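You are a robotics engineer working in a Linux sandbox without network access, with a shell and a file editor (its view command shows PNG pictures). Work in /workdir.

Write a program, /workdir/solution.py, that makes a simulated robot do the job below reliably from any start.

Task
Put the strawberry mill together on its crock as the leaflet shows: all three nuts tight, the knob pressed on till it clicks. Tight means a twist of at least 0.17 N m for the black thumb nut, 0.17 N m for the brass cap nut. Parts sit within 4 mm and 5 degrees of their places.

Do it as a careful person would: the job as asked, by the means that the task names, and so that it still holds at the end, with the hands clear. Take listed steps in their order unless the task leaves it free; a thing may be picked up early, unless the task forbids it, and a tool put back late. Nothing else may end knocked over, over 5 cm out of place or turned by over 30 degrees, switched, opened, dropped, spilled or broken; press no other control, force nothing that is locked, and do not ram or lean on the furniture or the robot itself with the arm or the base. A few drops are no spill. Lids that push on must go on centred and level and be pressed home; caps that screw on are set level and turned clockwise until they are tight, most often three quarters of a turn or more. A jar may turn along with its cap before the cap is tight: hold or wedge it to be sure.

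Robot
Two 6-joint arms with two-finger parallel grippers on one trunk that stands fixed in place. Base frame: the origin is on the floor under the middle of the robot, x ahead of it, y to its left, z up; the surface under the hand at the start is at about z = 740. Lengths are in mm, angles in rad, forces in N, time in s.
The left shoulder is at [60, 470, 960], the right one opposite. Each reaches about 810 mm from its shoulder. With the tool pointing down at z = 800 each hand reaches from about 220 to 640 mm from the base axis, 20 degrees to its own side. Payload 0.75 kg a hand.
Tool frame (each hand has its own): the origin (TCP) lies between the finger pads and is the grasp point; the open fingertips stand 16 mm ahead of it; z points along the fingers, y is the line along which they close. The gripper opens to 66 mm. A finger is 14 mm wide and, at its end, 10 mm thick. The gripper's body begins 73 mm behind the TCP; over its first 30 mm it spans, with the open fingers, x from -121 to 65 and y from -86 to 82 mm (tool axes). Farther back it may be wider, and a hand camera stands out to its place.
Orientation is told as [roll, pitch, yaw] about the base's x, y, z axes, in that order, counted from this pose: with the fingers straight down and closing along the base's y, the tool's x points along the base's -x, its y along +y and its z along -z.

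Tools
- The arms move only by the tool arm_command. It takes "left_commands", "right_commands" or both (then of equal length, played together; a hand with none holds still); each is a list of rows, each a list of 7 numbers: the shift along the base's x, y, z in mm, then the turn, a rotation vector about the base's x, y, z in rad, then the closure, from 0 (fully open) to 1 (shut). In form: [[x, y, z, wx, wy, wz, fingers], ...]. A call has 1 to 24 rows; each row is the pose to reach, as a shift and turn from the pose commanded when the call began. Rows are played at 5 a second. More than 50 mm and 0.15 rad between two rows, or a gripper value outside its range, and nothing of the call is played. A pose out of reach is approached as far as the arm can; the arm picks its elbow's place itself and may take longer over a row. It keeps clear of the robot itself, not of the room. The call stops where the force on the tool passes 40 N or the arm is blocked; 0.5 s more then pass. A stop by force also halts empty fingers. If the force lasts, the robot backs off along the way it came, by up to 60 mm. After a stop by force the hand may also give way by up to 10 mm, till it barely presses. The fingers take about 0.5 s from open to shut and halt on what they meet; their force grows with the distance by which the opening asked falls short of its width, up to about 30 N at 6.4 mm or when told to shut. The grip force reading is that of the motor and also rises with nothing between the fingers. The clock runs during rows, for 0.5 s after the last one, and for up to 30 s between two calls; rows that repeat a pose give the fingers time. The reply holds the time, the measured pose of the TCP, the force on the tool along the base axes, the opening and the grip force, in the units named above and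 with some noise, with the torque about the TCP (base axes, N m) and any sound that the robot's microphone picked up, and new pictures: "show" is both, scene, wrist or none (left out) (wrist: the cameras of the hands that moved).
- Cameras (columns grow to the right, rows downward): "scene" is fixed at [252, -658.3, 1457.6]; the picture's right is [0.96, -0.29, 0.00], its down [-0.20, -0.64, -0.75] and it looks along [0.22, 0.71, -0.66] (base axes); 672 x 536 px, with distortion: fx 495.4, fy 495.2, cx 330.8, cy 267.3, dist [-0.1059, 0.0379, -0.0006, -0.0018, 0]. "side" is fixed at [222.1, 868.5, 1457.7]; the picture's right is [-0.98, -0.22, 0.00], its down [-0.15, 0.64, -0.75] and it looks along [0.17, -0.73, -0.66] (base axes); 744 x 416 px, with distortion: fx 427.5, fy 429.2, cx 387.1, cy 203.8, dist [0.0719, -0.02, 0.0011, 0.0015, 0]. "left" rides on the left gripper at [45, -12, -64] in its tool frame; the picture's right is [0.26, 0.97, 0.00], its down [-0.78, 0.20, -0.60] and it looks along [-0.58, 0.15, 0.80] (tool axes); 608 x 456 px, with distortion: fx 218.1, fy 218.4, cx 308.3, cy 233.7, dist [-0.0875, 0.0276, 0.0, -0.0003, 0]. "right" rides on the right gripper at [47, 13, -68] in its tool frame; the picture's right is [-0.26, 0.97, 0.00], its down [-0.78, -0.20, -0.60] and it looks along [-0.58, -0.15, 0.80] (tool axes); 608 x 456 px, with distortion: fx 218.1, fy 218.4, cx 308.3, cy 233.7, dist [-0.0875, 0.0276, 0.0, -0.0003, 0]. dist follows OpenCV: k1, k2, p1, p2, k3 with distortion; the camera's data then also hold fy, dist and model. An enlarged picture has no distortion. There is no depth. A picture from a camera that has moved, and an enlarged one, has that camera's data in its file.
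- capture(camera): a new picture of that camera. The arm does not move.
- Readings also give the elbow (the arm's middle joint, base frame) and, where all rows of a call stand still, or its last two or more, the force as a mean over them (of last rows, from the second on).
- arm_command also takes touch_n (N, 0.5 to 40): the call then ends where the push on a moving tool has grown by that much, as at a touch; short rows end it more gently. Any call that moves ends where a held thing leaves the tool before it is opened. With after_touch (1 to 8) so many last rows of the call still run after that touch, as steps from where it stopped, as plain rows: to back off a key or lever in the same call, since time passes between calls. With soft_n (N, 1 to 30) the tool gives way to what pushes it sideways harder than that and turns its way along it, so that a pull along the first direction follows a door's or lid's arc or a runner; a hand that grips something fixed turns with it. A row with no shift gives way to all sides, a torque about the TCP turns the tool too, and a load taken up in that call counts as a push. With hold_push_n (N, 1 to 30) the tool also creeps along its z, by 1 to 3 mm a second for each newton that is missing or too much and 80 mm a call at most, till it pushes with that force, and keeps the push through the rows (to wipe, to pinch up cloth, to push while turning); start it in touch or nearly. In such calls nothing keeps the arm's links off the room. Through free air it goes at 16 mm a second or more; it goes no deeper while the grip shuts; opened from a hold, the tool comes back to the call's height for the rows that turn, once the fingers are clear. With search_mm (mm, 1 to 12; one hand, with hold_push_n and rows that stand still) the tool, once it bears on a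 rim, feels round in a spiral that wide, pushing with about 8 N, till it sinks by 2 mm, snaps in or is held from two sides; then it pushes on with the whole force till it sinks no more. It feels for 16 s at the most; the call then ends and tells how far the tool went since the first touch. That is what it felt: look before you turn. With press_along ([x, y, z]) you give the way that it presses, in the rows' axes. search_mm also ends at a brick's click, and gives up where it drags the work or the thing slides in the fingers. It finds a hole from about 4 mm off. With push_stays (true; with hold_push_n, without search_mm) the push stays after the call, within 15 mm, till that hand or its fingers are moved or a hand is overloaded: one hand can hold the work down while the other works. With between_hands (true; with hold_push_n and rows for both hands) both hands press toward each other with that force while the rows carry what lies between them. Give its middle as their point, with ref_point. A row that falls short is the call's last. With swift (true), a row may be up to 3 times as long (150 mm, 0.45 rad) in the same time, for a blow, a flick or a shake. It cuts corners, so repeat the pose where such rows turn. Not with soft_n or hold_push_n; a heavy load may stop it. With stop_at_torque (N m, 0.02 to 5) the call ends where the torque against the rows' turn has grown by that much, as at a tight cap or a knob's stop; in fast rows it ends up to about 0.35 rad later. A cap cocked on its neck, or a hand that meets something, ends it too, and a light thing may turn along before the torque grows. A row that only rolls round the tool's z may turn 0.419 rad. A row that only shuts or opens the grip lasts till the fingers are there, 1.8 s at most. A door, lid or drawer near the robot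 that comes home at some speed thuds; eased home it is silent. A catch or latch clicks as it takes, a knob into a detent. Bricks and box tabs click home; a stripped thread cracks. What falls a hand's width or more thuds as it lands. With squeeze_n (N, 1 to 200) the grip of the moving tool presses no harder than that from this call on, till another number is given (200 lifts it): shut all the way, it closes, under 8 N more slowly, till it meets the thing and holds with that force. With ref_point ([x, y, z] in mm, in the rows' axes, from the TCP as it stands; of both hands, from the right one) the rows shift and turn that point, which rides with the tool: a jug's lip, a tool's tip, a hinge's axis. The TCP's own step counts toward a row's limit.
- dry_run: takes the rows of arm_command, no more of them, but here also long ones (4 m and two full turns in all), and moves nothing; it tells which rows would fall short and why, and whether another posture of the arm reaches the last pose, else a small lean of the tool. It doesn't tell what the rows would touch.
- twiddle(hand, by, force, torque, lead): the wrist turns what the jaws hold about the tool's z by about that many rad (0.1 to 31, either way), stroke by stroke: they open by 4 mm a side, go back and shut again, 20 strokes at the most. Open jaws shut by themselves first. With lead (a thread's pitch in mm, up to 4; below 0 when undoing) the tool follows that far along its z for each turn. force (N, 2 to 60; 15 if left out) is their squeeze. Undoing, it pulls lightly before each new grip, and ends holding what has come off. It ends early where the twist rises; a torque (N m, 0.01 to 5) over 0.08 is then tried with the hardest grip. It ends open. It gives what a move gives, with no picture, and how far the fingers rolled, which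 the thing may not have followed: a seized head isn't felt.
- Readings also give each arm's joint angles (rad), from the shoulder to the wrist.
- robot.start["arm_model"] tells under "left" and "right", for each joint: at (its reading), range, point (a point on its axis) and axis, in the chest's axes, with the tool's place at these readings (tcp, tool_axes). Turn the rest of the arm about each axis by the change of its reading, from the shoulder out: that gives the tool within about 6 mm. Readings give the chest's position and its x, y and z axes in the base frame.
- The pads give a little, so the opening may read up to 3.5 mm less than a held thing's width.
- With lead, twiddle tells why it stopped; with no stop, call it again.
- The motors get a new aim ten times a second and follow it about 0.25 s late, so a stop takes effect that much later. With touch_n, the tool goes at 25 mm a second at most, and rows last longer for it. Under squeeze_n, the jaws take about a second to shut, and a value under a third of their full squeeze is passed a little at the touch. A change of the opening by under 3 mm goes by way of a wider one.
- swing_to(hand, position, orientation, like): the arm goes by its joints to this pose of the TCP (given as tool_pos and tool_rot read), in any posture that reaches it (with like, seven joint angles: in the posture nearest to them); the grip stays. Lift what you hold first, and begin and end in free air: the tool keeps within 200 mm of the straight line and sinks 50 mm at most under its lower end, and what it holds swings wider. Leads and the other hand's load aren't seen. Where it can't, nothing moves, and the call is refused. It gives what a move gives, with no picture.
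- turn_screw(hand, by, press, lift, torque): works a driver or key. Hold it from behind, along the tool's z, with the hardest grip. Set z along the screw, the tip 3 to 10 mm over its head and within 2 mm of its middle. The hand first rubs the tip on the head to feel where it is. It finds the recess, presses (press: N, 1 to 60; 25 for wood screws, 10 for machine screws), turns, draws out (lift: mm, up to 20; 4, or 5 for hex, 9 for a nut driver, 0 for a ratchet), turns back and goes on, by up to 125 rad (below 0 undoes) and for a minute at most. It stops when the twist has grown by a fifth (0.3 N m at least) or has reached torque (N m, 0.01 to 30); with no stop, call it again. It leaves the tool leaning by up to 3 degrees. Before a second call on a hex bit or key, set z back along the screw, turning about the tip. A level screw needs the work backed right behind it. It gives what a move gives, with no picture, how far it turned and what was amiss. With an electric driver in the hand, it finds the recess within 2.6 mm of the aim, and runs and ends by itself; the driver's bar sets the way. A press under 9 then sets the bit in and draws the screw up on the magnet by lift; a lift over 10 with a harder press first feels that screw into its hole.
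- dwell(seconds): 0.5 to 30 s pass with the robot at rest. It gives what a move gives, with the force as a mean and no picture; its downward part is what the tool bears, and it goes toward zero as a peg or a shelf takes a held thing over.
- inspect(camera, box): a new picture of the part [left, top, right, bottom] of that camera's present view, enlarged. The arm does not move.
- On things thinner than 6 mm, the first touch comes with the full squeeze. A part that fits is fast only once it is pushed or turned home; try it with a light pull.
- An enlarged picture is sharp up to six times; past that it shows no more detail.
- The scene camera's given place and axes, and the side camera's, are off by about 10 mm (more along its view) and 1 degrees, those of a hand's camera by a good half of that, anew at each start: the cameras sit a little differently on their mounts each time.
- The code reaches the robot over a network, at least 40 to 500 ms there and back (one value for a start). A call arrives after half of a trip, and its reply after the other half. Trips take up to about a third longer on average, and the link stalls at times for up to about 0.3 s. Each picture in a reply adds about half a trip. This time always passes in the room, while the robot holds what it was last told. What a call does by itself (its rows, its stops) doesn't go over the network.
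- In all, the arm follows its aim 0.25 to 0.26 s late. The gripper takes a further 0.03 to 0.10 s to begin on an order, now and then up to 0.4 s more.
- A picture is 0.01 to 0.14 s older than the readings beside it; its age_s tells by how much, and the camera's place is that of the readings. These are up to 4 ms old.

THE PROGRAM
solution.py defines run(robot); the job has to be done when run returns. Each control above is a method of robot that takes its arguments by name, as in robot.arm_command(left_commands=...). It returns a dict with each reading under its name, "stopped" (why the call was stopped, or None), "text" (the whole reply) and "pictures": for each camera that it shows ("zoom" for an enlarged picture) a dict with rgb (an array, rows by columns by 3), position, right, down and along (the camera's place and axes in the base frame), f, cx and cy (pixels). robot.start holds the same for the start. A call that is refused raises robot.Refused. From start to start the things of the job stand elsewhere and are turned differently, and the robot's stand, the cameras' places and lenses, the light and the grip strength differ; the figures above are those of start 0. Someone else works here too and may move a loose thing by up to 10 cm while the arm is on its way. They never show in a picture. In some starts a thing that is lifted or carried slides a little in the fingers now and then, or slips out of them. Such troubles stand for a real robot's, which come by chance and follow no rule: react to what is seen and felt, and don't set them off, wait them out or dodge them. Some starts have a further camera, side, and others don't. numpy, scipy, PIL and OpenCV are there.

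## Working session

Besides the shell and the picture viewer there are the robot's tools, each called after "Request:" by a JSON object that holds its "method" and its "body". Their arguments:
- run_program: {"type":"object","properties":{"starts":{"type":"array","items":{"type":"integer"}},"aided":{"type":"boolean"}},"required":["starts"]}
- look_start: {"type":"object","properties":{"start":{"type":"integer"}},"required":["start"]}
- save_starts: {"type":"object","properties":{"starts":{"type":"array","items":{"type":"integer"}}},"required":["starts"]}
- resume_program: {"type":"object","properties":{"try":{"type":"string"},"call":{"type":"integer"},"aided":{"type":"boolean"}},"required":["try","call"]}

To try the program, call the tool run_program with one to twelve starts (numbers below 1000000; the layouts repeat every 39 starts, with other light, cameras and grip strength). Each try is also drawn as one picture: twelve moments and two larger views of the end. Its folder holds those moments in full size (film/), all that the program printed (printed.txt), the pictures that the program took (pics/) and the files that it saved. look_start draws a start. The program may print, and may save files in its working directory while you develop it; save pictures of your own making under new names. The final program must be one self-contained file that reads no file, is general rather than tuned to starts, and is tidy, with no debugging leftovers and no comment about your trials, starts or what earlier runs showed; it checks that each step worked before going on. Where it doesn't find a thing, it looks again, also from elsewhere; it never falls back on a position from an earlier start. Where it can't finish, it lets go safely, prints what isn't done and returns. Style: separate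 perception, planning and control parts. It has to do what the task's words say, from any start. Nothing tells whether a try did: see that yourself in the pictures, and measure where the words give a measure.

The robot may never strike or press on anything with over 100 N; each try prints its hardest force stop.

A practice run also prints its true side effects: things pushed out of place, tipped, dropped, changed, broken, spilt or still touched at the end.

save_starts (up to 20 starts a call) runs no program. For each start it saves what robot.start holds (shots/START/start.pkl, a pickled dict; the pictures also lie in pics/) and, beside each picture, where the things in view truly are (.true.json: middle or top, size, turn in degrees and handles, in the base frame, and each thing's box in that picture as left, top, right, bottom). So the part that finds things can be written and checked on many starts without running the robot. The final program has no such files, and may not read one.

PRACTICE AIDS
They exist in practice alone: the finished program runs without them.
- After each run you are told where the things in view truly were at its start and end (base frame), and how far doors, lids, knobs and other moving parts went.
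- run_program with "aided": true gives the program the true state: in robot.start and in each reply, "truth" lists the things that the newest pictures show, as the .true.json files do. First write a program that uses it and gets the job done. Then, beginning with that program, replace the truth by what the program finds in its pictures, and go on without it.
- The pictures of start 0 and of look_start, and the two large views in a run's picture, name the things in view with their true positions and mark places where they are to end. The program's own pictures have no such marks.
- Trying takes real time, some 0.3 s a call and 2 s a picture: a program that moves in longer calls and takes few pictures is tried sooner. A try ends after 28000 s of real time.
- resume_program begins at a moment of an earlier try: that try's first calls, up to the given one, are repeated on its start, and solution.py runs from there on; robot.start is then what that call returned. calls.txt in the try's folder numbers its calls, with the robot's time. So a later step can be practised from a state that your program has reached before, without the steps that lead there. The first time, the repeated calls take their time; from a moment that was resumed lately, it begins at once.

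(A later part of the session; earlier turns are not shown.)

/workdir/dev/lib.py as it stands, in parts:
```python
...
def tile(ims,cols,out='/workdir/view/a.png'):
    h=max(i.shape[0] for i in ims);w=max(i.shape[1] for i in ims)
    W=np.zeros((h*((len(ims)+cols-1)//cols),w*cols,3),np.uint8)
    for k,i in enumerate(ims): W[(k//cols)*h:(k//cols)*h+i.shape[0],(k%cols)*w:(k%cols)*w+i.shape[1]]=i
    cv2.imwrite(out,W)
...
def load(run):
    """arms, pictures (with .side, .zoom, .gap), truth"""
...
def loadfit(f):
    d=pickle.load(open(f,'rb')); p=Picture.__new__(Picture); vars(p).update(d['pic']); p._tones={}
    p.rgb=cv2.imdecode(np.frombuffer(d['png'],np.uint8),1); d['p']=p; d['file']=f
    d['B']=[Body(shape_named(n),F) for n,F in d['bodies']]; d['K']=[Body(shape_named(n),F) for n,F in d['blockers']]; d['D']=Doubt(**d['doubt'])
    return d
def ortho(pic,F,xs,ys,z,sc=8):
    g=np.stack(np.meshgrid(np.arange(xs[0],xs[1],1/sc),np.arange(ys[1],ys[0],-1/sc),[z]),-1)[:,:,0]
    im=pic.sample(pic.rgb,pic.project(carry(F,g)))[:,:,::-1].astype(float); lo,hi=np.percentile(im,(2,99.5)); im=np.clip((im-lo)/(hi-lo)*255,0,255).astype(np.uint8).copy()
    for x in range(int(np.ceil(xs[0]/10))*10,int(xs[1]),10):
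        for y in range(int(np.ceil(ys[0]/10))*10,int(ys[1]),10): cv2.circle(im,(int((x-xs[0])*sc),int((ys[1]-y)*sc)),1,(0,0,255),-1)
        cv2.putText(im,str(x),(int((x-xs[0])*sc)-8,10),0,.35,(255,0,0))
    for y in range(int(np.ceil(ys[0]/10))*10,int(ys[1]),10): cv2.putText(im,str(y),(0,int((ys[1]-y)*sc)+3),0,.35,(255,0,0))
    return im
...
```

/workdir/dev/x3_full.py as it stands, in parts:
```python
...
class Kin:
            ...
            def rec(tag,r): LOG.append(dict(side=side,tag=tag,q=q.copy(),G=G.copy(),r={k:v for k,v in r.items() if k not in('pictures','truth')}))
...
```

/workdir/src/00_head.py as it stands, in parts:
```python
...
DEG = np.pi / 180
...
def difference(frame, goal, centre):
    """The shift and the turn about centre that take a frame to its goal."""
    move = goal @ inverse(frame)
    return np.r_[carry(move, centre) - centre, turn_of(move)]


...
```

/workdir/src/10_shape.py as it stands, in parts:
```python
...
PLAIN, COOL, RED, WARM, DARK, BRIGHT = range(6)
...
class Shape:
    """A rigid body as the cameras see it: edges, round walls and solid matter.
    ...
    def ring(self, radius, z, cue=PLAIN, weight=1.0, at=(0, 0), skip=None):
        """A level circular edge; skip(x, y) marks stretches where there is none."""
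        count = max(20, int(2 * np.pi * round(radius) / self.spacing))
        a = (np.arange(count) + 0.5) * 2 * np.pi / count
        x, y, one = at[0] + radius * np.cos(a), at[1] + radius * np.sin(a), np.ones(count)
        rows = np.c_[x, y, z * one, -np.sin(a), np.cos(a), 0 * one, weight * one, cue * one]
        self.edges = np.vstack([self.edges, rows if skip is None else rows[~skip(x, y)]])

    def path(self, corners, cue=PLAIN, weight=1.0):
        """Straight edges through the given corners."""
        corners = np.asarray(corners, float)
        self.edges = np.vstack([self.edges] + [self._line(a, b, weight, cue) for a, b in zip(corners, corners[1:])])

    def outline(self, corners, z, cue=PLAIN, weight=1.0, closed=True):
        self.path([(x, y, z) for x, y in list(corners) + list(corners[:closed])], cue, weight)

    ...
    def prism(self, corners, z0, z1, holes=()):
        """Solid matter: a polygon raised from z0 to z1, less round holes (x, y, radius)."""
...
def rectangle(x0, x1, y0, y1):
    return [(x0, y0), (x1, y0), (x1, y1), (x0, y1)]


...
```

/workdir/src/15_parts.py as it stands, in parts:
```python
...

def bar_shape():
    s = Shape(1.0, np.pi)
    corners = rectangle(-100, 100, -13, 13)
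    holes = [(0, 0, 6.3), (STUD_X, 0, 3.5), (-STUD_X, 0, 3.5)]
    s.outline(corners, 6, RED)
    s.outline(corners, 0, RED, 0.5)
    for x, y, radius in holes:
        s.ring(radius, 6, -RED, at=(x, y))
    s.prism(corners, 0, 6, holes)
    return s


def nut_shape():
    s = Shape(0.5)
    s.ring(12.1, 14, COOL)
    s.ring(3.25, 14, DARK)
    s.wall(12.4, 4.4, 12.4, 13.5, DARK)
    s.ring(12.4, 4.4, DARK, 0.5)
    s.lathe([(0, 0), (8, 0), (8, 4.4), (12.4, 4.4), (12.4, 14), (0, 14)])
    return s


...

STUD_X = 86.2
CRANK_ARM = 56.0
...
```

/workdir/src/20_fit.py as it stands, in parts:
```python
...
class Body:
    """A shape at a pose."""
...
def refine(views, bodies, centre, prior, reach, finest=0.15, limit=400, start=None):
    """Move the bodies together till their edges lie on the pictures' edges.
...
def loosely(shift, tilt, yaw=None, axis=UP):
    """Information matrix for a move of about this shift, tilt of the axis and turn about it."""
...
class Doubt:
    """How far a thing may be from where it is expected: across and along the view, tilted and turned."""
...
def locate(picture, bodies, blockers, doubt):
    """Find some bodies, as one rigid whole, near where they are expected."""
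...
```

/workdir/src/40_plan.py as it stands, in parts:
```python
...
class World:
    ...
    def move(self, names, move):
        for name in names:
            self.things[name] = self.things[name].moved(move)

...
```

View /workdir/view/a.png

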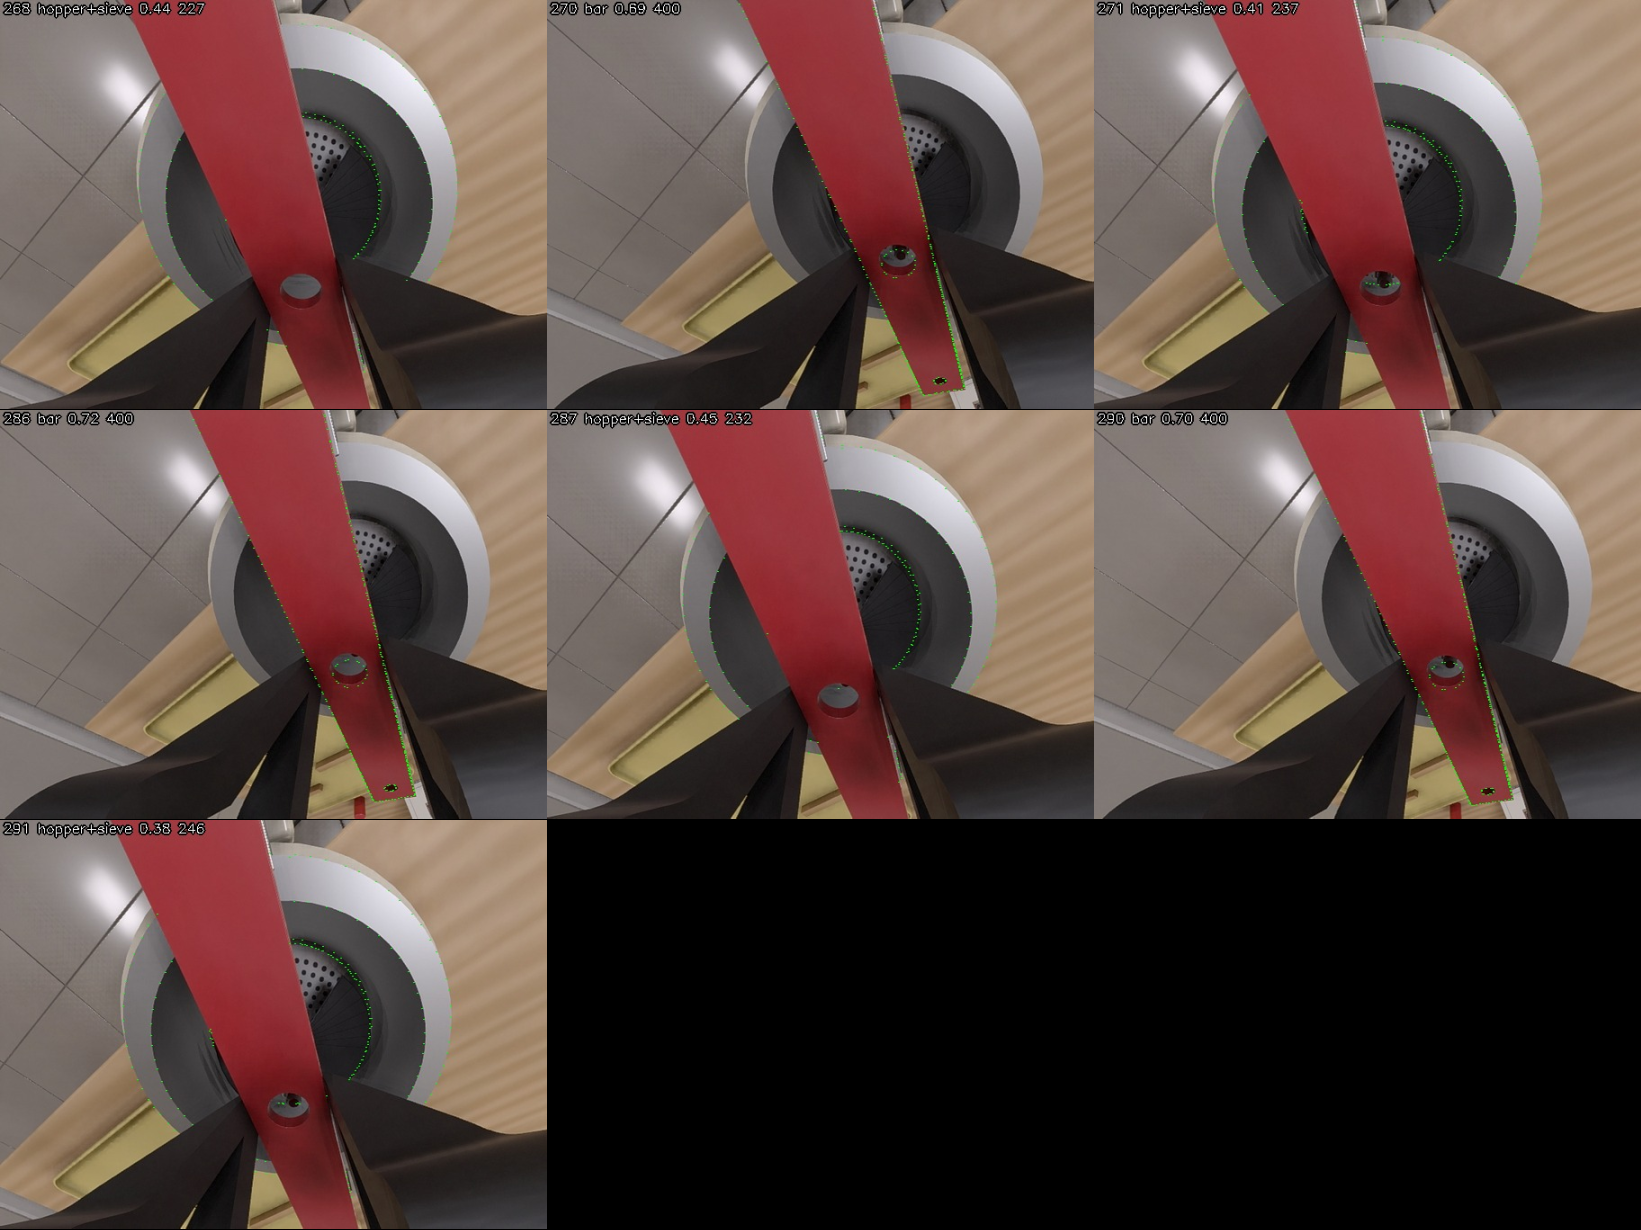

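```bash
cd /workdir; ls runs/032_start14/*.pkl | grep -v fit; cat dev/lib.py dev/off.py; cat > dev/r1.py <<'E'
import pickle,sys
L=pickle.load(open(f'/workdir/runs/{sys.argv[1]}/rec.pkl','rb'))
names=sys.argv[4:]
for k,(n,a,r) in enumerate(L):
    if int(sys.argv[2])<=k<=int(sys.argv[3]) and r.get('truth'):
        print(k,n,[(t['name'].split()[-1],t['centre'],t.get('yaw'),t.get('tilt'),t.get('foot_top_z')) for t in r['truth'] if any(x in t['name'] for x in names)])
E
python dev/r1.py 032_start14 268 306 hopper bar paddle | grep -v "^$" | sed 's/(.tray[^)]*), //' | cut -c1-260
```

```text
runs/032_start14/ck_hop.pkl
runs/032_start14/ck_map.pkl
runs/032_start14/ck_on_hop.pkl
runs/032_start14/ck_on_pad.pkl
runs/032_start14/ck_on_sie.pkl
runs/032_start14/ck_pad.pkl
runs/032_start14/ck_sie.pkl
runs/032_start14/ck_towed_hop.pkl
runs/032_start14/rec.pkl
import glob,pickle,json,sys,time
exec(''.join(open(f).read() for f in sorted(glob.glob('/workdir/src/*.py'))))
np.set_printoptions(linewidth=200,suppress=True,precision=2)
def tile(ims,cols,out='/workdir/view/a.png'):
    h=max(i.shape[0] for i in ims);w=max(i.shape[1] for i in ims)
    W=np.zeros((h*((len(ims)+cols-1)//cols),w*cols,3),np.uint8)
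    for k,i in enumerate(ims): W[(k//cols)*h:(k//cols)*h+i.shape[0],(k%cols)*w:(k%cols)*w+i.shape[1]]=i
    cv2.imwrite(out,W)
def draw(pic,bodies=(),blockers=(),sc=1,col=(0,255,0),im=None,text=None):
    if im is None:
        im=(255*(pic.rgb[:,:,::-1]/255.)**0.75).astype(np.uint8)
        if sc!=1: im=cv2.resize(im,None,fx=sc,fy=sc,interpolation=cv2.INTER_CUBIC if sc>1 else cv2.INTER_AREA)
    if len(bodies):
        P=visible_edges(pic,bodies,blockers,500)[:,:3]
        for u,v in np.round((pic.project(P)+0.5)*sc-0.5).astype(int): im[min(v,im.shape[0]-1),max(u-1,0):u+1]=col
    if text: cv2.putText(im,text,(3,14),0,.5,(0,0,0),3); cv2.putText(im,text,(3,14),0,.5,(255,255,255),1)
    return im
def unpack(r):
    r=dict(r); r['pictures']={k:{**{a:b for a,b in p.items() if a!='png'},'rgb':cv2.imdecode(np.frombuffer(p['png'],np.uint8),1)} for k,p in r['pictures'].items()}
    return r
NAMES={'stoneware crock':'crock','mill hopper':'hopper','sieve disc':'sieve','mill paddle':'paddle','red bridge bar':'bar','mill crank':'crank','black thumb nut':'nut','brass cap nut':'cap','red crank knob':'knob','yellow hopper tray':'tray','yellow crank tray':'tray','mill leaflet':'leaflet'}
def true_frame(t):
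    F=standing(t['centre'][0],t['centre'][1],t['foot_top_z'][0],t['yaw']*DEG)
    return F@pose([-26.7,0,0]) if t['name']=='mill crank' else F
def load(run):
    """arms, pictures (with .side, .zoom, .gap), truth"""
    log=pickle.load(open(f'/workdir/runs/{run}/rec.pkl','rb'))
    class R: start=unpack(log[0][2])
    link=Link(R); arms={s:Arm(link,s) for s in('left','right')}; pics=[]; T={}
    for n,(name,k,r) in enumerate(log):
        for t in r.get('truth',[]):
            if t['name'] in NAMES: T[(t['name'],tuple(t['centre']))]=t
        if name in('capture','inspect') and k['camera'] in arms:
            rr=unpack(r); setattr(R,name,staticmethod(lambda rr=rr,**_:rr)); p=arms[k['camera']].photograph(np.zeros((2,3)) if name=='inspect' else None)
            p.side=k['camera']; p.zoom=name=='inspect'; p.gap=arms[p.side].gap; p.call=n; pics.append(p)
        else: link.readings.update(r)
    return arms,pics,[(NAMES[t['name']],true_frame(t),t) for t in T.values()]
def shape_named(n): return FINGERS[n[1]] if isinstance(n,tuple) else SHAPES[n]
def loadfit(f):
    d=pickle.load(open(f,'rb')); p=Picture.__new__(Picture); vars(p).update(d['pic']); p._tones={}
    p.rgb=cv2.imdecode(np.frombuffer(d['png'],np.uint8),1); d['p']=p; d['file']=f
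    d['B']=[Body(shape_named(n),F) for n,F in d['bodies']]; d['K']=[Body(shape_named(n),F) for n,F in d['blockers']]; d['D']=Doubt(**d['doubt'])
    return d
def ortho(pic,F,xs,ys,z,sc=8):
    g=np.stack(np.meshgrid(np.arange(xs[0],xs[1],1/sc),np.arange(ys[1],ys[0],-1/sc),[z]),-1)[:,:,0]
    im=pic.sample(pic.rgb,pic.project(carry(F,g)))[:,:,::-1].astype(float); lo,hi=np.percentile(im,(2,99.5)); im=np.clip((im-lo)/(hi-lo)*255,0,255).astype(np.uint8).copy()
    for x in range(int(np.ceil(xs[0]/10))*10,int(xs[1]),10):
        for y in range(int(np.ceil(ys[0]/10))*10,int(ys[1]),10): cv2.circle(im,(int((x-xs[0])*sc),int((ys[1]-y)*sc)),1,(0,0,255),-1)
        cv2.putText(im,str(x),(int((x-xs[0])*sc)-8,10),0,.35,(255,0,0))
    for y in range(int(np.ceil(ys[0]/10))*10,int(ys[1]),10): cv2.putText(im,str(y),(0,int((ys[1]-y)*sc)+3),0,.35,(255,0,0))
    return im
from scipy.optimize import least_squares
_g=open('/workdir/dev/geo.py').read(); exec(_g[_g.index('def fitparams'):_g.index('def tru(')])
# offline: load a checkpoint without a robot
import os,glob; os.makedirs('/tmp/off',exist_ok=True); os.chdir('/tmp/off')
exec(open('/workdir/dev/lib.py').read()); exec(open('/workdir/dev/harness.py').read())
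def offline(run,tag,cls=None):
    run=os.path.basename(glob.glob(f'/workdir/runs/{run}*')[0])
    class R: start={}; Refused=RuntimeError
    return begin(R,cls or Assembly,(run,tag))
268 inspect [('hopper', [408.0, -140.0, 831.0], 159.0, 0, [800.0, 863.0]), ('paddle', [410.0, -140.0, 839.0], 171.0, 0, [806.0, 873.0]), ('bar', [409.0, -140.0, 889.0], -21.0, 2, [885.0, 893.0]), ('tray', [545.0, 292.0, 749.0], -90.0, 0, [740.0, 758.0])]
269 arm_command [('hopper', [408.0, -140.0, 831.0], 159.0, 0, [800.0, 863.0]), ('paddle', [410.0, -140.0, 839.0], 171.0, 0, [806.0, 873.0]), ('bar', [405.0, -137.0, 882.0], -20.0, 2, [877.0, 887.0]), ('tray', [545.0, 292.0, 749.0], -90.0, 0, [740.0, 758.0])]
270 inspect [('hopper', [408.0, -140.0, 831.0], 159.0, 0, [800.0, 863.0]), ('paddle', [410.0, -140.0, 839.0], 171.0, 0, [806.0, 873.0]), ('bar', [405.0, -138.0, 881.0], -20.0, 2, [876.0, 886.0]), ('tray', [545.0, 292.0, 749.0], -90.0, 0, [740.0, 758.0])]
271 inspect [('hopper', [408.0, -140.0, 831.0], 159.0, 0, [800.0, 863.0]), ('paddle', [410.0, -140.0, 839.0], 171.0, 0, [806.0, 873.0]), ('bar', [405.0, -138.0, 881.0], -20.0, 2, [876.0, 886.0]), ('tray', [545.0, 292.0, 749.0], -90.0, 0, [740.0, 758.0])]
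272 arm_command [('hopper', [408.0, -140.0, 831.0], 159.0, 0, [800.0, 863.0]), ('paddle', [410.0, -140.0, 839.0], 171.0, 0, [806.0, 873.0]), ('bar', [405.0, -138.0, 876.0], -21.0, 2, [870.0, 881.0]), ('tray', [545.0, 292.0, 749.0], -90.0, 0, [740.0, 758.0])]
273 arm_command [('hopper', [408.0, -140.0, 831.0], 159.0, 0, [800.0, 863.0]), ('paddle', [410.0, -140.0, 839.0], 171.0, 0, [806.0, 873.0]), ('bar', [404.0, -138.0, 878.0], -20.0, 2, [873.0, 884.0]), ('tray', [545.0, 292.0, 749.0], -90.0, 0, [740.0, 758.0])]
274 arm_command [('hopper', [408.0, -140.0, 831.0], 159.0, 0, [800.0, 863.0]), ('paddle', [410.0, -140.0, 839.0], 171.0, 0, [806.0, 873.0]), ('bar', [406.0, -137.0, 879.0], -21.0, 3, [873.0, 885.0]), ('tray', [545.0, 292.0, 749.0], -90.0, 0, [740.0, 758.0])]
275 arm_command [('hopper', [408.0, -140.0, 831.0], 159.0, 0, [800.0, 863.0]), ('paddle', [410.0, -140.0, 839.0], 171.0, 0, [806.0, 873.0]), ('bar', [406.0, -137.0, 879.0], -21.0, 3, [873.0, 885.0]), ('tray', [545.0, 292.0, 749.0], -90.0, 0, [740.0, 758.0])]
276 arm_command [('hopper', [408.0, -140.0, 831.0], 159.0, 0, [800.0, 863.0]), ('paddle', [410.0, -140.0, 839.0], 171.0, 0, [806.0, 873.0]), ('bar', [406.0, -137.0, 879.0], -21.0, 3, [873.0, 885.0]), ('tray', [545.0, 292.0, 749.0], -90.0, 0, [740.0, 758.0])]
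277 arm_command [('hopper', [408.0, -140.0, 831.0], 159.0, 0, [800.0, 863.0]), ('paddle', [410.0, -140.0, 839.0], 171.0, 0, [806.0, 873.0]), ('bar', [405.0, -138.0, 879.0], -21.0, 2, [873.0, 884.0]), ('tray', [545.0, 292.0, 749.0], -90.0, 0, [740.0, 758.0])]
278 arm_command [('hopper', [408.0, -140.0, 831.0], 159.0, 0, [800.0, 863.0]), ('paddle', [410.0, -140.0, 839.0], 171.0, 0, [806.0, 873.0]), ('bar', [406.0, -138.0, 879.0], -21.0, 3, [873.0, 885.0]), ('tray', [545.0, 292.0, 749.0], -90.0, 0, [740.0, 758.0])]
279 arm_command [('hopper', [408.0, -140.0, 831.0], 159.0, 0, [800.0, 863.0]), ('paddle', [410.0, -140.0, 839.0], 171.0, 0, [806.0, 873.0]), ('bar', [406.0, -138.0, 875.0], -21.0, 2, [869.0, 881.0]), ('tray', [545.0, 292.0, 749.0], -90.0, 0, [740.0, 758.0])]
280 arm_command [('hopper', [408.0, -140.0, 831.0], 159.0, 0, [800.0, 863.0]), ('paddle', [410.0, -140.0, 839.0], 171.0, 1, [806.0, 873.0]), ('bar', [406.0, -138.0, 871.0], -21.0, 2, [866.0, 877.0]), ('tray', [545.0, 292.0, 749.0], -90.0, 0, [740.0, 758.0])]
281 arm_command [('hopper', [408.0, -140.0, 831.0], 159.0, 0, [800.0, 863.0]), ('paddle', [410.0, -140.0, 839.0], 171.0, 1, [806.0, 873.0]), ('bar', [406.0, -138.0, 868.0], -21.0, 2, [862.0, 873.0]), ('tray', [545.0, 292.0, 749.0], -90.0, 0, [740.0, 758.0])]
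282 arm_command [('hopper', [408.0, -140.0, 831.0], 159.0, 0, [800.0, 863.0]), ('paddle', [410.0, -139.0, 839.0], 171.0, 1, [805.0, 874.0]), ('bar', [407.0, -137.0, 868.0], -21.0, 2, [862.0, 873.0]), ('tray', [545.0, 292.0, 749.0], -90.0, 0, [740.0, 758.0])]
283 arm_command [('hopper', [408.0, -140.0, 831.0], 159.0, 0, [800.0, 863.0]), ('paddle', [410.0, -140.0, 839.0], 171.0, 0, [806.0, 873.0]), ('bar', [406.0, -138.0, 867.0], -21.0, 2, [862.0, 873.0]), ('tray', [545.0, 292.0, 749.0], -90.0, 0, [740.0, 758.0])]
284 arm_command [('hopper', [408.0, -140.0, 831.0], 159.0, 0, [800.0, 863.0]), ('paddle', [410.0, -140.0, 839.0], 171.0, 0, [806.0, 873.0]), ('bar', [406.0, -139.0, 868.0], -21.0, 2, [863.0, 873.0]), ('tray', [545.0, 292.0, 749.0], -90.0, 0, [740.0, 758.0])]
285 arm_command [('hopper', [408.0, -140.0, 831.0], 159.0, 0, [800.0, 863.0]), ('paddle', [410.0, -140.0, 839.0], 171.0, 0, [806.0, 873.0]), ('bar', [405.0, -139.0, 888.0], -21.0, 2, [884.0, 893.0]), ('tray', [545.0, 292.0, 749.0], -90.0, 0, [740.0, 758.0])]
286 inspect [('hopper', [408.0, -140.0, 831.0], 159.0, 0, [800.0, 863.0]), ('paddle', [410.0, -140.0, 839.0], 171.0, 0, [806.0, 873.0]), ('bar', [405.0, -139.0, 888.0], -21.0, 2, [884.0, 893.0]), ('tray', [545.0, 292.0, 749.0], -90.0, 0, [740.0, 758.0])]
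287 inspect [('hopper', [408.0, -140.0, 831.0], 159.0, 0, [800.0, 863.0]), ('paddle', [410.0, -140.0, 839.0], 171.0, 0, [806.0, 873.0]), ('bar', [405.0, -139.0, 889.0], -21.0, 2, [884.0, 894.0]), ('tray', [545.0, 292.0, 749.0], -90.0, 0, [740.0, 758.0])]
288 arm_command [('hopper', [408.0, -140.0, 831.0], 159.0, 0, [800.0, 863.0]), ('paddle', [410.0, -140.0, 839.0], 171.0, 0, [806.0, 873.0]), ('bar', [407.0, -138.0, 882.0], -21.0, 2, [876.0, 888.0]), ('tray', [545.0, 292.0, 749.0], -90.0, 0, [740.0, 758.0])]
289 arm_command [('hopper', [408.0, -140.0, 831.0], 159.0, 0, [800.0, 863.0]), ('paddle', [410.0, -140.0, 839.0], 171.0, 0, [806.0, 873.0]), ('bar', [405.0, -138.0, 882.0], -21.0, 2, [877.0, 887.0]), ('tray', [545.0, 292.0, 749.0], -90.0, 0, [740.0, 758.0])]
290 inspect [('hopper', [408.0, -140.0, 831.0], 159.0, 0, [800.0, 863.0]), ('paddle', [410.0, -140.0, 839.0], 171.0, 0, [806.0, 873.0]), ('bar', [405.0, -138.0, 882.0], -21.0, 2, [877.0, 887.0]), ('tray', [545.0, 292.0, 749.0], -90.0, 0, [740.0, 758.0])]
291 inspect [('hopper', [408.0, -140.0, 831.0], 159.0, 0, [800.0, 863.0]), ('paddle', [410.0, -140.0, 839.0], 171.0, 0, [806.0, 873.0]), ('bar', [405.0, -138.0, 882.0], -21.0, 2, [877.0, 887.0]), ('tray', [545.0, 292.0, 749.0], -90.0, 0, [740.0, 758.0])]
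292 arm_command [('hopper', [408.0, -140.0, 831.0], 159.0, 0, [800.0, 863.0]), ('paddle', [410.0, -140.0, 839.0], 171.0, 0, [806.0, 873.0]), ('bar', [405.0, -138.0, 877.0], -21.0, 2, [871.0, 882.0]), ('tray', [545.0, 292.0, 749.0], -90.0, 0, [740.0, 758.0])]
293 arm_command [('hopper', [408.0, -140.0, 831.0], 159.0, 0, [800.0, 863.0]), ('paddle', [410.0, -140.0, 839.0], 171.0, 0, [806.0, 873.0]), ('bar', [405.0, -138.0, 876.0], -21.0, 2, [870.0, 882.0]), ('tray', [545.0, 292.0, 749.0], -90.0, 0, [740.0, 758.0])]
294 arm_command [('hopper', [408.0, -140.0, 831.0], 159.0, 0, [800.0, 863.0]), ('paddle', [410.0, -140.0, 839.0], 171.0, 0, [806.0, 873.0]), ('bar', [405.0, -138.0, 876.0], -21.0, 2, [870.0, 883.0]), ('tray', [545.0, 292.0, 749.0], -90.0, 0, [740.0, 758.0])]
295 arm_command [('hopper', [408.0, -140.0, 831.0], 159.0, 0, [800.0, 863.0]), ('paddle', [410.0, -140.0, 839.0], 171.0, 1, [806.0, 873.0]), ('bar', [406.0, -137.0, 874.0], -21.0, 3, [867.0, 880.0]), ('tray', [545.0, 292.0, 749.0], -90.0, 0, [740.0, 758.0])]
296 arm_command [('hopper', [408.0, -140.0, 831.0], 159.0, 0, [800.0, 863.0]), ('paddle', [409.0, -139.0, 839.0], 171.0, 1, [805.0, 874.0]), ('bar', [405.0, -138.0, 870.0], -21.0, 2, [863.0, 876.0]), ('tray', [545.0, 292.0, 749.0], -90.0, 0, [740.0, 758.0])]
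297 arm_command [('hopper', [408.0, -140.0, 831.0], 159.0, 0, [800.0, 863.0]), ('paddle', [410.0, -140.0, 839.0], 171.0, 0, [806.0, 873.0]), ('bar', [406.0, -137.0, 868.0], -21.0, 3, [862.0, 873.0]), ('tray', [545.0, 292.0, 749.0], -90.0, 0, [740.0, 758.0])]
298 arm_command [('hopper', [408.0, -140.0, 831.0], 159.0, 0, [800.0, 863.0]), ('paddle', [410.0, -139.0, 839.0], 172.0, 0, [806.0, 873.0]), ('bar', [407.0, -137.0, 868.0], -21.0, 3, [862.0, 873.0]), ('tray', [545.0, 292.0, 749.0], -90.0, 0, [740.0, 758.0])]
299 arm_command [('hopper', [408.0, -140.0, 831.0], 159.0, 0, [800.0, 863.0]), ('paddle', [409.0, -140.0, 839.0], 172.0, 1, [805.0, 874.0]), ('bar', [406.0, -138.0, 868.0], -21.0, 2, [863.0, 873.0]), ('tray', [545.0, 292.0, 749.0], -90.0, 0, [740.0, 758.0])]
300 arm_command [('hopper', [408.0, -140.0, 831.0], 159.0, 0, [800.0, 863.0]), ('paddle', [410.0, -140.0, 839.0], 172.0, 0, [806.0, 873.0]), ('bar', [406.0, -138.0, 868.0], -21.0, 2, [863.0, 873.0]), ('tray', [545.0, 292.0, 749.0], -90.0, 0, [740.0, 758.0])]
301 arm_command [('hopper', [408.0, -140.0, 831.0], 159.0, 0, [800.0, 863.0]), ('paddle', [410.0, -140.0, 839.0], 172.0, 0, [806.0, 873.0]), ('bar', [405.0, -139.0, 888.0], -21.0, 1, [884.0, 892.0]), ('tray', [545.0, 292.0, 749.0], -90.0, 0, [740.0, 758.0])]
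302 inspect [('hopper', [408.0, -140.0, 831.0], 159.0, 0, [800.0, 863.0]), ('paddle', [410.0, -140.0, 839.0], 172.0, 0, [806.0, 873.0]), ('bar', [405.0, -139.0, 888.0], -21.0, 1, [884.0, 892.0]), ('tray', [545.0, 292.0, 749.0], -90.0, 0, [740.0, 758.0])]
303 inspect [('hopper', [408.0, -140.0, 831.0], 159.0, 0, [800.0, 863.0]), ('paddle', [410.0, -140.0, 839.0], 172.0, 0, [806.0, 873.0]), ('bar', [405.0, -139.0, 888.0], -21.0, 2, [884.0, 893.0]), ('tray', [545.0, 292.0, 749.0], -90.0, 0, [740.0, 758.0])]
304 arm_command [('hopper', [408.0, -140.0, 831.0], 159.0, 0, [800.0, 863.0]), ('paddle', [410.0, -140.0, 839.0], 172.0, 0, [806.0, 873.0]), ('bar', [406.0, -138.0, 882.0], -21.0, 3, [876.0, 887.0]), ('tray', [545.0, 292.0, 749.0], -90.0, 0, [740.0, 758.0])]
305 inspect [('hopper', [408.0, -140.0, 831.0], 159.0, 0, [800.0, 863.0]), ('paddle', [410.0, -140.0, 839.0], 172.0, 0, [806.0, 873.0]), ('bar', [406.0, -138.0, 882.0], -21.0, 3, [876.0, 887.0]), ('tray', [545.0, 292.0, 749.0], -90.0, 0, [740.0, 758.0])]
306 inspect [('hopper', [408.0, -140.0, 831.0], 159.0, 0, [800.0, 863.0]), ('paddle', [410.0, -140.0, 839.0], 172.0, 0, [806.0, 873.0]), ('bar', [406.0, -138.0, 882.0], -21.0, 3, [876.0, 887.0]), ('tray', [545.0, 292.0, 749.0], -90.0, 0, [740.0, 758.0])]
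```

```bash
cd /workdir; cat > dev/b1.py <<'E'
exec(open('/workdir/dev/lib.py').read())
ims=[]
for f in ['032_start14/fit0263_bar','032_start14/fit0286_bar','032_start14/fit0255_bar']:
    d=loadfit(f'/workdir/runs/{f}.pkl'); F=d['move']@d['B'][0].frame
    im=ortho(d['p'],F,(-112,70),(-20,20),6,8)
    for x,r in ((0,6.3),(-86.2,3.5)): cv2.circle(im,(int((x+112)*8),160),int(r*8),(0,255,0),1)
    cv2.rectangle(im,(12*8,7*8),(212*8,33*8),(0,255,0),1)
    ims.append(im)
tile(ims,1)
E
python dev/b1.py
```

```text
(no output)
```

View /workdir/view/a.png

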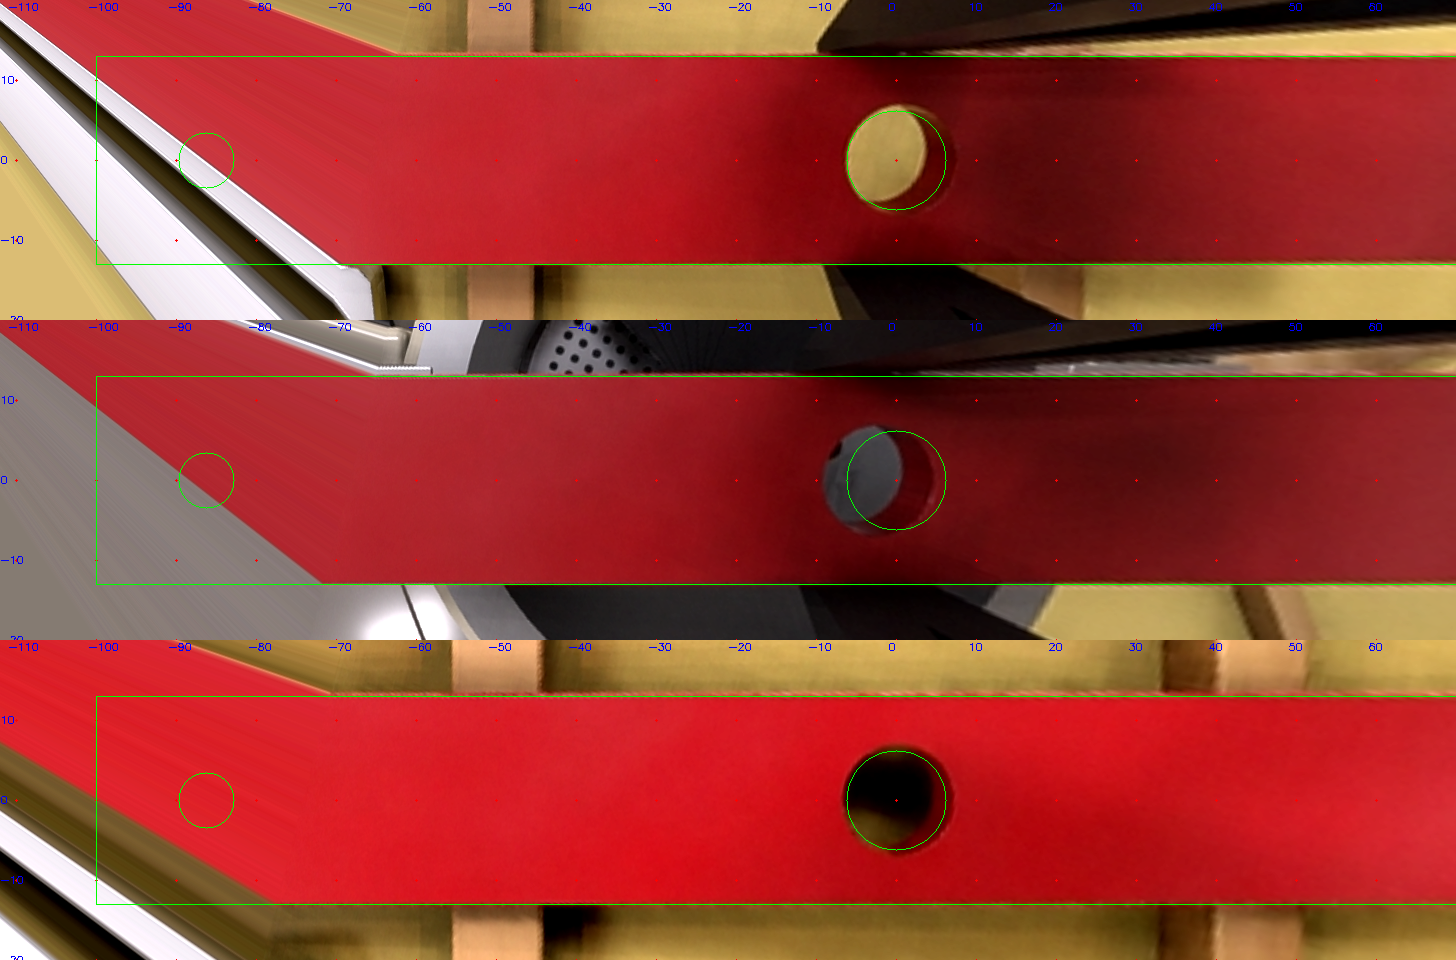

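```bash
cd /workdir; cat > dev/b2.py <<'E'
exec(open('/workdir/dev/lib.py').read())
def bar2(r=6.5,rs=3.5,z1=5.6,z0=0.4,w=12.9,L=100,long=0.3,hole=2,X=STUD_X):
    s = Shape(1.0, np.pi)
    holes = [(0, 0, r), (X, 0, rs), (-X, 0, rs)]
    for z,k in((6,1),(0,.5)):
        for j in(1,-1):
            s.outline([(-j*L,-j*w),(j*L,-j*w)],z,RED,long*k,closed=False)
            s.outline([(j*L,-j*w),(j*L,j*w)],z,RED,k,closed=False)
    for x, y, radius in holes:
        for z in(z0,z1): s.ring(radius, z, -RED, hole, at=(x, y))
    s.prism(rectangle(-L,L,-w,w), 0, 6, holes)
    return s
if __name__=='__main__':
  D=[loadfit(f) for r in('032_start14','032_start3') for f in sorted(glob.glob(f'/workdir/runs/{r}/fit*_bar.pkl'))]
  D=[d for d in D if d['D'].shift<15][::2]
  print(len(D))
  def test(show=False,**k):
    S=bar2(**k); out=[]
    for d in D:
        F=d['B'][0].frame; f=locate(d['p'],[Body(S,F)],d['K'],d['D']); out.append(f.score)
        if show: print(d['file'][-24:],round(f.score,2),(difference(d['move']@F,f.move@F,F[:3,3])*(1,1,1,57,57,57)).round(1),((f.move@F)[:2,2]*57).round(1))
    print(k,np.round(np.mean(out),3))
  test(True)
  for k in [dict(r=6.2),dict(r=6.8),dict(rs=3.8),dict(rs=3.2),dict(w=13.2),dict(w=12.6),dict(L=99.3),dict(z1=6,z0=0),dict(z1=5.2,z0=.8),dict(X=85.5),dict(X=87)]: test(**k)
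E
python dev/b2.py
```

```text
16
_start14/fit0255_bar.pkl 0.65 [-0.2  0.2  1.1  0.8  0.4 -0.1] [0.1 0.4]
_start14/fit0263_bar.pkl 0.55 [ 0.2  0.2  0.8  0.6  0.3 -0.1] [-0.5  0.8]
_start14/fit0270_bar.pkl 0.55 [-1.9  1.   1.1  0.5 -0.3 -0. ] [-1.  -0.2]
_start14/fit0290_bar.pkl 0.55 [-2.4  1.2  1.1  0.4 -0.4  0. ] [-1.1  0.1]
_start14/fit0305_bar.pkl 0.56 [-2.9  1.4  1.1  0.4 -0.5  0. ] [-1.4 -0.3]
_start14/fit0323_bar.pkl 0.53 [-1.8  1.   1.1  0.5 -0.2 -0. ] [-1.7 -0. ]
_start14/fit0343_bar.pkl 0.53 [-2.   1.   0.9  0.5 -0.3  0. ] [-1.5 -0.4]
_start14/fit0360_bar.pkl 0.53 [-2.2  1.1  1.   0.5 -0.4  0. ] [-1.3 -0.3]
_start14/fit0381_bar.pkl 0.53 [-1.9  1.   1.   0.3 -0.2  0. ] [-1.6 -0.2]
2_start3/fit0288_bar.pkl 0.65 [-0.1  0.2  0.9  0.4  0.3 -0.1] [0.  0.1]
2_start3/fit0303_bar.pkl 0.57 [-2.5  1.   1.2  1.2 -0.5  0. ] [ 0.1 -0.6]
2_start3/fit0320_bar.pkl 0.53 [-2.7  1.   1.2  1.3 -0.5  0. ] [-1.3 -0.3]
2_start3/fit0334_bar.pkl 0.57 [-2.2  0.8  1.2  1.5 -0.4  0. ] [-1.6 -1. ]
2_start3/fit0348_bar.pkl 0.59 [-1.5  0.5  1.1  1.6 -0.1  0. ] [-1.4 -1.3]
2_start3/fit0366_bar.pkl 0.63 [-1.1  0.3  1.1  0.6 -0.6  0.2] [-7.9  0.1]
2_start3/fit0387_bar.pkl 0.62 [ 0.4 -0.   0.5  0.3  0.6  0.2] [ 0.2 -1.2]
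{} 0.57
{'r': 6.2} 0.528
{'r': 6.8} 0.625
{'rs': 3.8} 0.564
{'rs': 3.2} 0.577
{'w': 13.2} 0.504
{'w': 12.6} 0.616
{'L': 99.3} 0.571
{'z1': 6, 'z0': 0} 0.581
{'z1': 5.2, 'z0': 0.8} 0.548
{'X': 85.5} 0.54
{'X': 87} 0.584
```

```bash
cd /workdir; python - <<'E'
import json
for t in json.load(open('shots/0/pics/000_scene.true.json')) if __import__('os').path.exists('shots/0/pics/000_scene.true.json') else []:
    print({k:v for k,v in t.items() if k not in('box',)})
E
ls shots/0 shots/0/pics | head -20
cat > dev/b3.py <<'E'
__name__='x'; exec(open('/workdir/dev/b2.py').read())
D=[loadfit(f) for r in('032_start14','032_start3','032_start0') for f in sorted(glob.glob(f'/workdir/runs/{r}/fit*_bar.pkl'))]
D=[d for d in D if d['D'].shift<15][::3]+[d for d in D if d['D'].shift>=15 and d['score']>.5][::2]
k=dict(r=6.9,rs=3.4,z1=6.,z0=0.,w=12.7,L=100.,X=86.5)
S=bar2(**k)
for d in D:
    F=d['move']@d['B'][0].frame; d['F']=locate(d['p'],[Body(S,F)],d['K'],Doubt(4,3,2*DEG,2*DEG)).move@F
def test(k):
    S=bar2(**k); return np.mean([refine([(d['p'],d['K'])],[Body(S,d['F'])],d['F'][:3,3],loosely(4,2*DEG),1.0,.14).score for d in D])
best=test(k); print(len(D),best)
for st in(.3,.15,.15):
  for n in k:
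    if n=='L': continue
    for sg in(1,-1):
        while True:
            c={**k,n:k[n]+sg*st}; v=test(c)
            if v>best+.001: best,k=v,c
            else: break
  print(round(best,3),{a:round(b,2) for a,b in k.items()})
E
python dev/b3.py
```

```text
shots/0:
pics
start.pkl

shots/0/pics:
000_left.json
000_left.png
000_left.true.json
000_right.json
000_right.png
000_right.true.json
000_scene.json
000_scene.png
000_scene.true.json
000_side.json
000_side.png
000_side.true.json
18 0.5780667966090656
0.589 {'r': 6.9, 'rs': 3.4, 'z1': 6.0, 'z0': 0.0, 'w': 13.0, 'L': 100.0, 'X': 86.8}
0.597 {'r': 6.9, 'rs': 3.4, 'z1': 5.85, 'z0': 0.0, 'w': 12.85, 'L': 100.0, 'X': 86.8}
0.597 {'r': 6.9, 'rs': 3.4, 'z1': 5.85, 'z0': 0.0, 'w': 12.85, 'L': 100.0, 'X': 86.8}Traceback (most recent call last):
  File "<stdin>", line 3, in <module>
AttributeError: 'str' object has no attribute 'items'
```

```bash
cd /workdir; python - <<'E'
import json
d=json.load(open('shots/0/pics/000_scene.true.json'))
for t in next(v for v in d.values() if isinstance(v,list)): print(t['name'],t.get('size'),t.get('foot_top_z'))
E
cat > dev/b4.py <<'E'
__name__='x'; exec(open('/workdir/dev/b2.py').read())
S=bar2(r=6.9,rs=3.4,z1=5.85,z0=0,w=12.85,X=86.8); ims=[]
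for f in ['032_start14/fit0052_bar','032_start14/fit0055_bar','032_start14/fit0290_bar']:
    d=loadfit(f'/workdir/runs/{f}.pkl'); F=d['move']@d['B'][0].frame; F=locate(d['p'],[Body(S,F)],d['K'],Doubt(4,3,2*DEG,2*DEG)).move@F
    for xs in((-104,-70),(-17,17),(70,104)):
        im=ortho(d['p'],F,xs,(-16,16),6,10)
        for x,r in ((0,6.9),(-86.8,3.4),(86.8,3.4)): cv2.circle(im,(int((x-xs[0])*10),160),int(r*10),(0,255,0),1)
        cv2.rectangle(im,(int((-100-xs[0])*10),31),(int((100-xs[0])*10),288),(0,255,0),1)
        ims.append(im)
tile(ims,3)
E
python dev/b4.py
```

```text
stoneware crock [204.0, 138.0, 111.0] [740.0, 851.0]
mill hopper [200.0, 136.0, 63.0] [744.0, 807.0]
sieve disc [88.0, 88.0, 21.0] [744.0, 765.0]
mill paddle [84.0, 84.0, 67.0] [740.0, 807.0]
red bridge bar [200.0, 26.0, 6.0] [756.0, 762.0]
mill crank [75.0, 24.0, 26.0] [744.0, 770.0]
black thumb nut [25.0, 25.0, 14.0] [740.0, 754.0]
black thumb nut [25.0, 25.0, 14.0] [744.0, 758.0]
brass cap nut [23.0, 23.0, 17.0] [740.0, 757.0]
red crank knob [22.0, 22.0, 34.0] [740.0, 774.0]
yellow hopper tray [240.0, 320.0, 18.0] [740.0, 758.0]
yellow crank tray [240.0, 320.0, 16.0] [740.0, 756.0]
```

View /workdir/view/a.png

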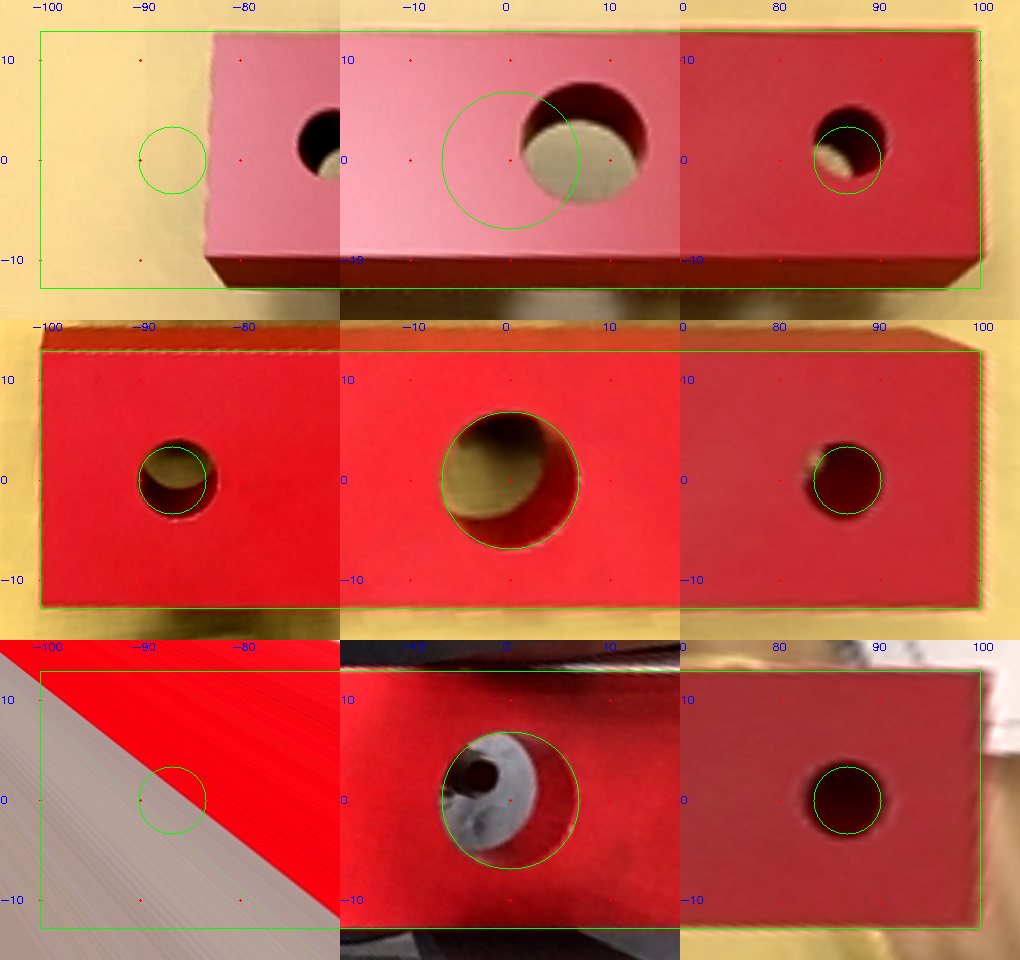

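```bash
cd /workdir; python - <<'E'
s=open('src/15_parts.py').read()
a=s.index('def bar_shape'); b=s.index('def nut_shape')
s=s[:a]+'''def bar_shape():
    s = Shape(1.0, np.pi)
    holes = [(0, 0, 6.95), (STUD_X, 0, 3.95), (-STUD_X, 0, 3.95)]
    for z, weight in ((6, 1.0), (0, 0.6)):
        for k in (1, -1):
            s.outline([(-k * 100, -k * 12.9), (k * 100, -k * 12.9)], z, RED, 0.4 * weight, closed=False)
            s.outline([(k * 100, -k * 12.9), (k * 100, k * 12.9)], z, RED, 1.5 * weight, closed=False)
        for x, y, radius in holes:
            s.ring(radius, z, -RED, 1.5, at=(x, y))
    s.prism(rectangle(-100, 100, -13, 13), 0, 6, holes)
    return s


'''+s[b:]
s=s.replace('STUD_X = 86.2','STUD_X = 86.0')
open('src/15_parts.py','w').write(s)
E
cat > dev/b5.py <<'E'
exec(open('/workdir/dev/lib.py').read())
D=[loadfit(f) for r in('032_start14','032_start3','032_start0') for f in sorted(glob.glob(f'/workdir/runs/{r}/fit*_bar.pkl'))]
for d in [d for d in D if d['D'].shift<15][::3]+[d for d in D if d['D'].shift>=15]:
    F=d['B'][0].frame; f=locate(d['p'],d['B'],d['K'],d['D'])
    print(d['file'][-20:-8],d['D'].shift,round(d['score'],2),round(f.score,2),(difference(d['move']@F,f.move@F,F[:3,3])*(1,1,1,57,57,57)).round(1),((f.move@F)[:2,2]*57).round(1))
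E
python dev/b5.py
```

```text
rt14/fit0255 14 0.77 0.66 [-0.1  0.3  0.9  1.3  0.4 -0. ] [ 0.1 -0.2]
rt14/fit0267 4 0.72 0.69 [-2.   1.1  1.1  1.5 -0.7  0. ] [-0.4 -1.7]
rt14/fit0290 3 0.7 0.68 [-2.4  1.2  0.9  0.9 -0.6  0.1] [-1.3 -0.4]
rt14/fit0319 4 0.71 0.68 [-3.2  1.5  1.1  1.7 -0.9  0.1] [-1.5 -1.1]
rt14/fit0343 3 0.69 0.65 [-2.   1.   0.8  0.9 -0.5  0.1] [-1.8 -0.8]
rt14/fit0377 4 0.72 0.67 [-3.1  1.5  1.1  1.7 -0.9  0.1] [-1.4 -1. ]
art3/fit0288 4 0.75 0.67 [ 0.   0.2  0.7  0.8  0.3 -0.1] [ 0.1 -0.2]
art3/fit0306 3 0.7 0.69 [-2.4  0.8  0.8  1.  -0.5  0.1] [-0.3 -0.7]
art3/fit0334 4 0.73 0.7 [-2.6  1.   1.3  2.7 -0.6  0.1] [-1.7 -2.1]
art3/fit0353 3 0.72 0.68 [-1.6  0.4  0.8  1.3 -0.1 -0. ] [-0.3 -1.3]
art3/fit0387 6 0.64 0.66 [ 0.4 -0.   0.5 -0.1  0.5  0.2] [ 0.1 -0.7]
rt14/fit0048 50 0.8 0.69 [ 0.1 -0.1  0.7 -0.7  0.2  0. ] [ 0.1 -0.6]
rt14/fit0050 45 0.67 0.57 [-0.9 -0.6  1.8 -0.9  0.6  0.2] [ 0.3 -1.1]
rt14/fit0052 20 0.53 0.5 [  1.4  10.1 -12.9  -2.9  -0.3  -0.3] [0.4 0.2]
rt14/fit0055 20 0.69 0.62 [ 0.   0.4  1.   0.1  0.5 -0.2] [0.1 0.2]
rt14/fit0058 20 0.78 0.68 [-0.1 -0.   0.3 -0.9 -0.1 -0. ] [ 0.3 -0.8]
art3/fit0048 50 0.8 0.69 [ 0.1 -0.1  0.6 -1.1  0.2 -0. ] [-0.2 -1.7]
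art3/fit0051 45 0.4 0.36 [-1.1 -1.1  0.7 -0.2  0.2  0.3] [0.4 0.1]
art3/fit0053 20 0.48 0.53 [  6.5   8.1 -13.4  -3.5  -0.3  -0.2] [-0.1 -0.1]
art3/fit0056 20 0.74 0.66 [-0.   0.3  0.8  0.3  0.4 -0.1] [-0.   0.3]
art3/fit0059 20 0.79 0.66 [-0.2  0.  -0.2 -0.9 -0.  -0. ] [-0.5 -1.3]
art0/fit0048 50 0.82 0.63 [ 0.3  0.1  1.2  1.3  0.5 -0. ] [0.9 0.9]
art0/fit0050 45 0.64 0.54 [-0.5 -0.7  1.4  0.2  0.5  0.2] [ 0.5 -0.4]
art0/fit0052 20 0.51 0.48 [ 11.2  16.5 -19.7   0.4  -0.3  -0.2] [ 0.5 -1. ]
art0/fit0055 20 0.68 0.61 [-0.1  0.2  0.6  0.2  0.3 -0.1] [ 0.4 -0.1]
art0/fit0058 20 0.79 0.63 [-0.2 -0.   0.2 -0.4 -0.2 -0. ] [ 0.2 -1.2]
```

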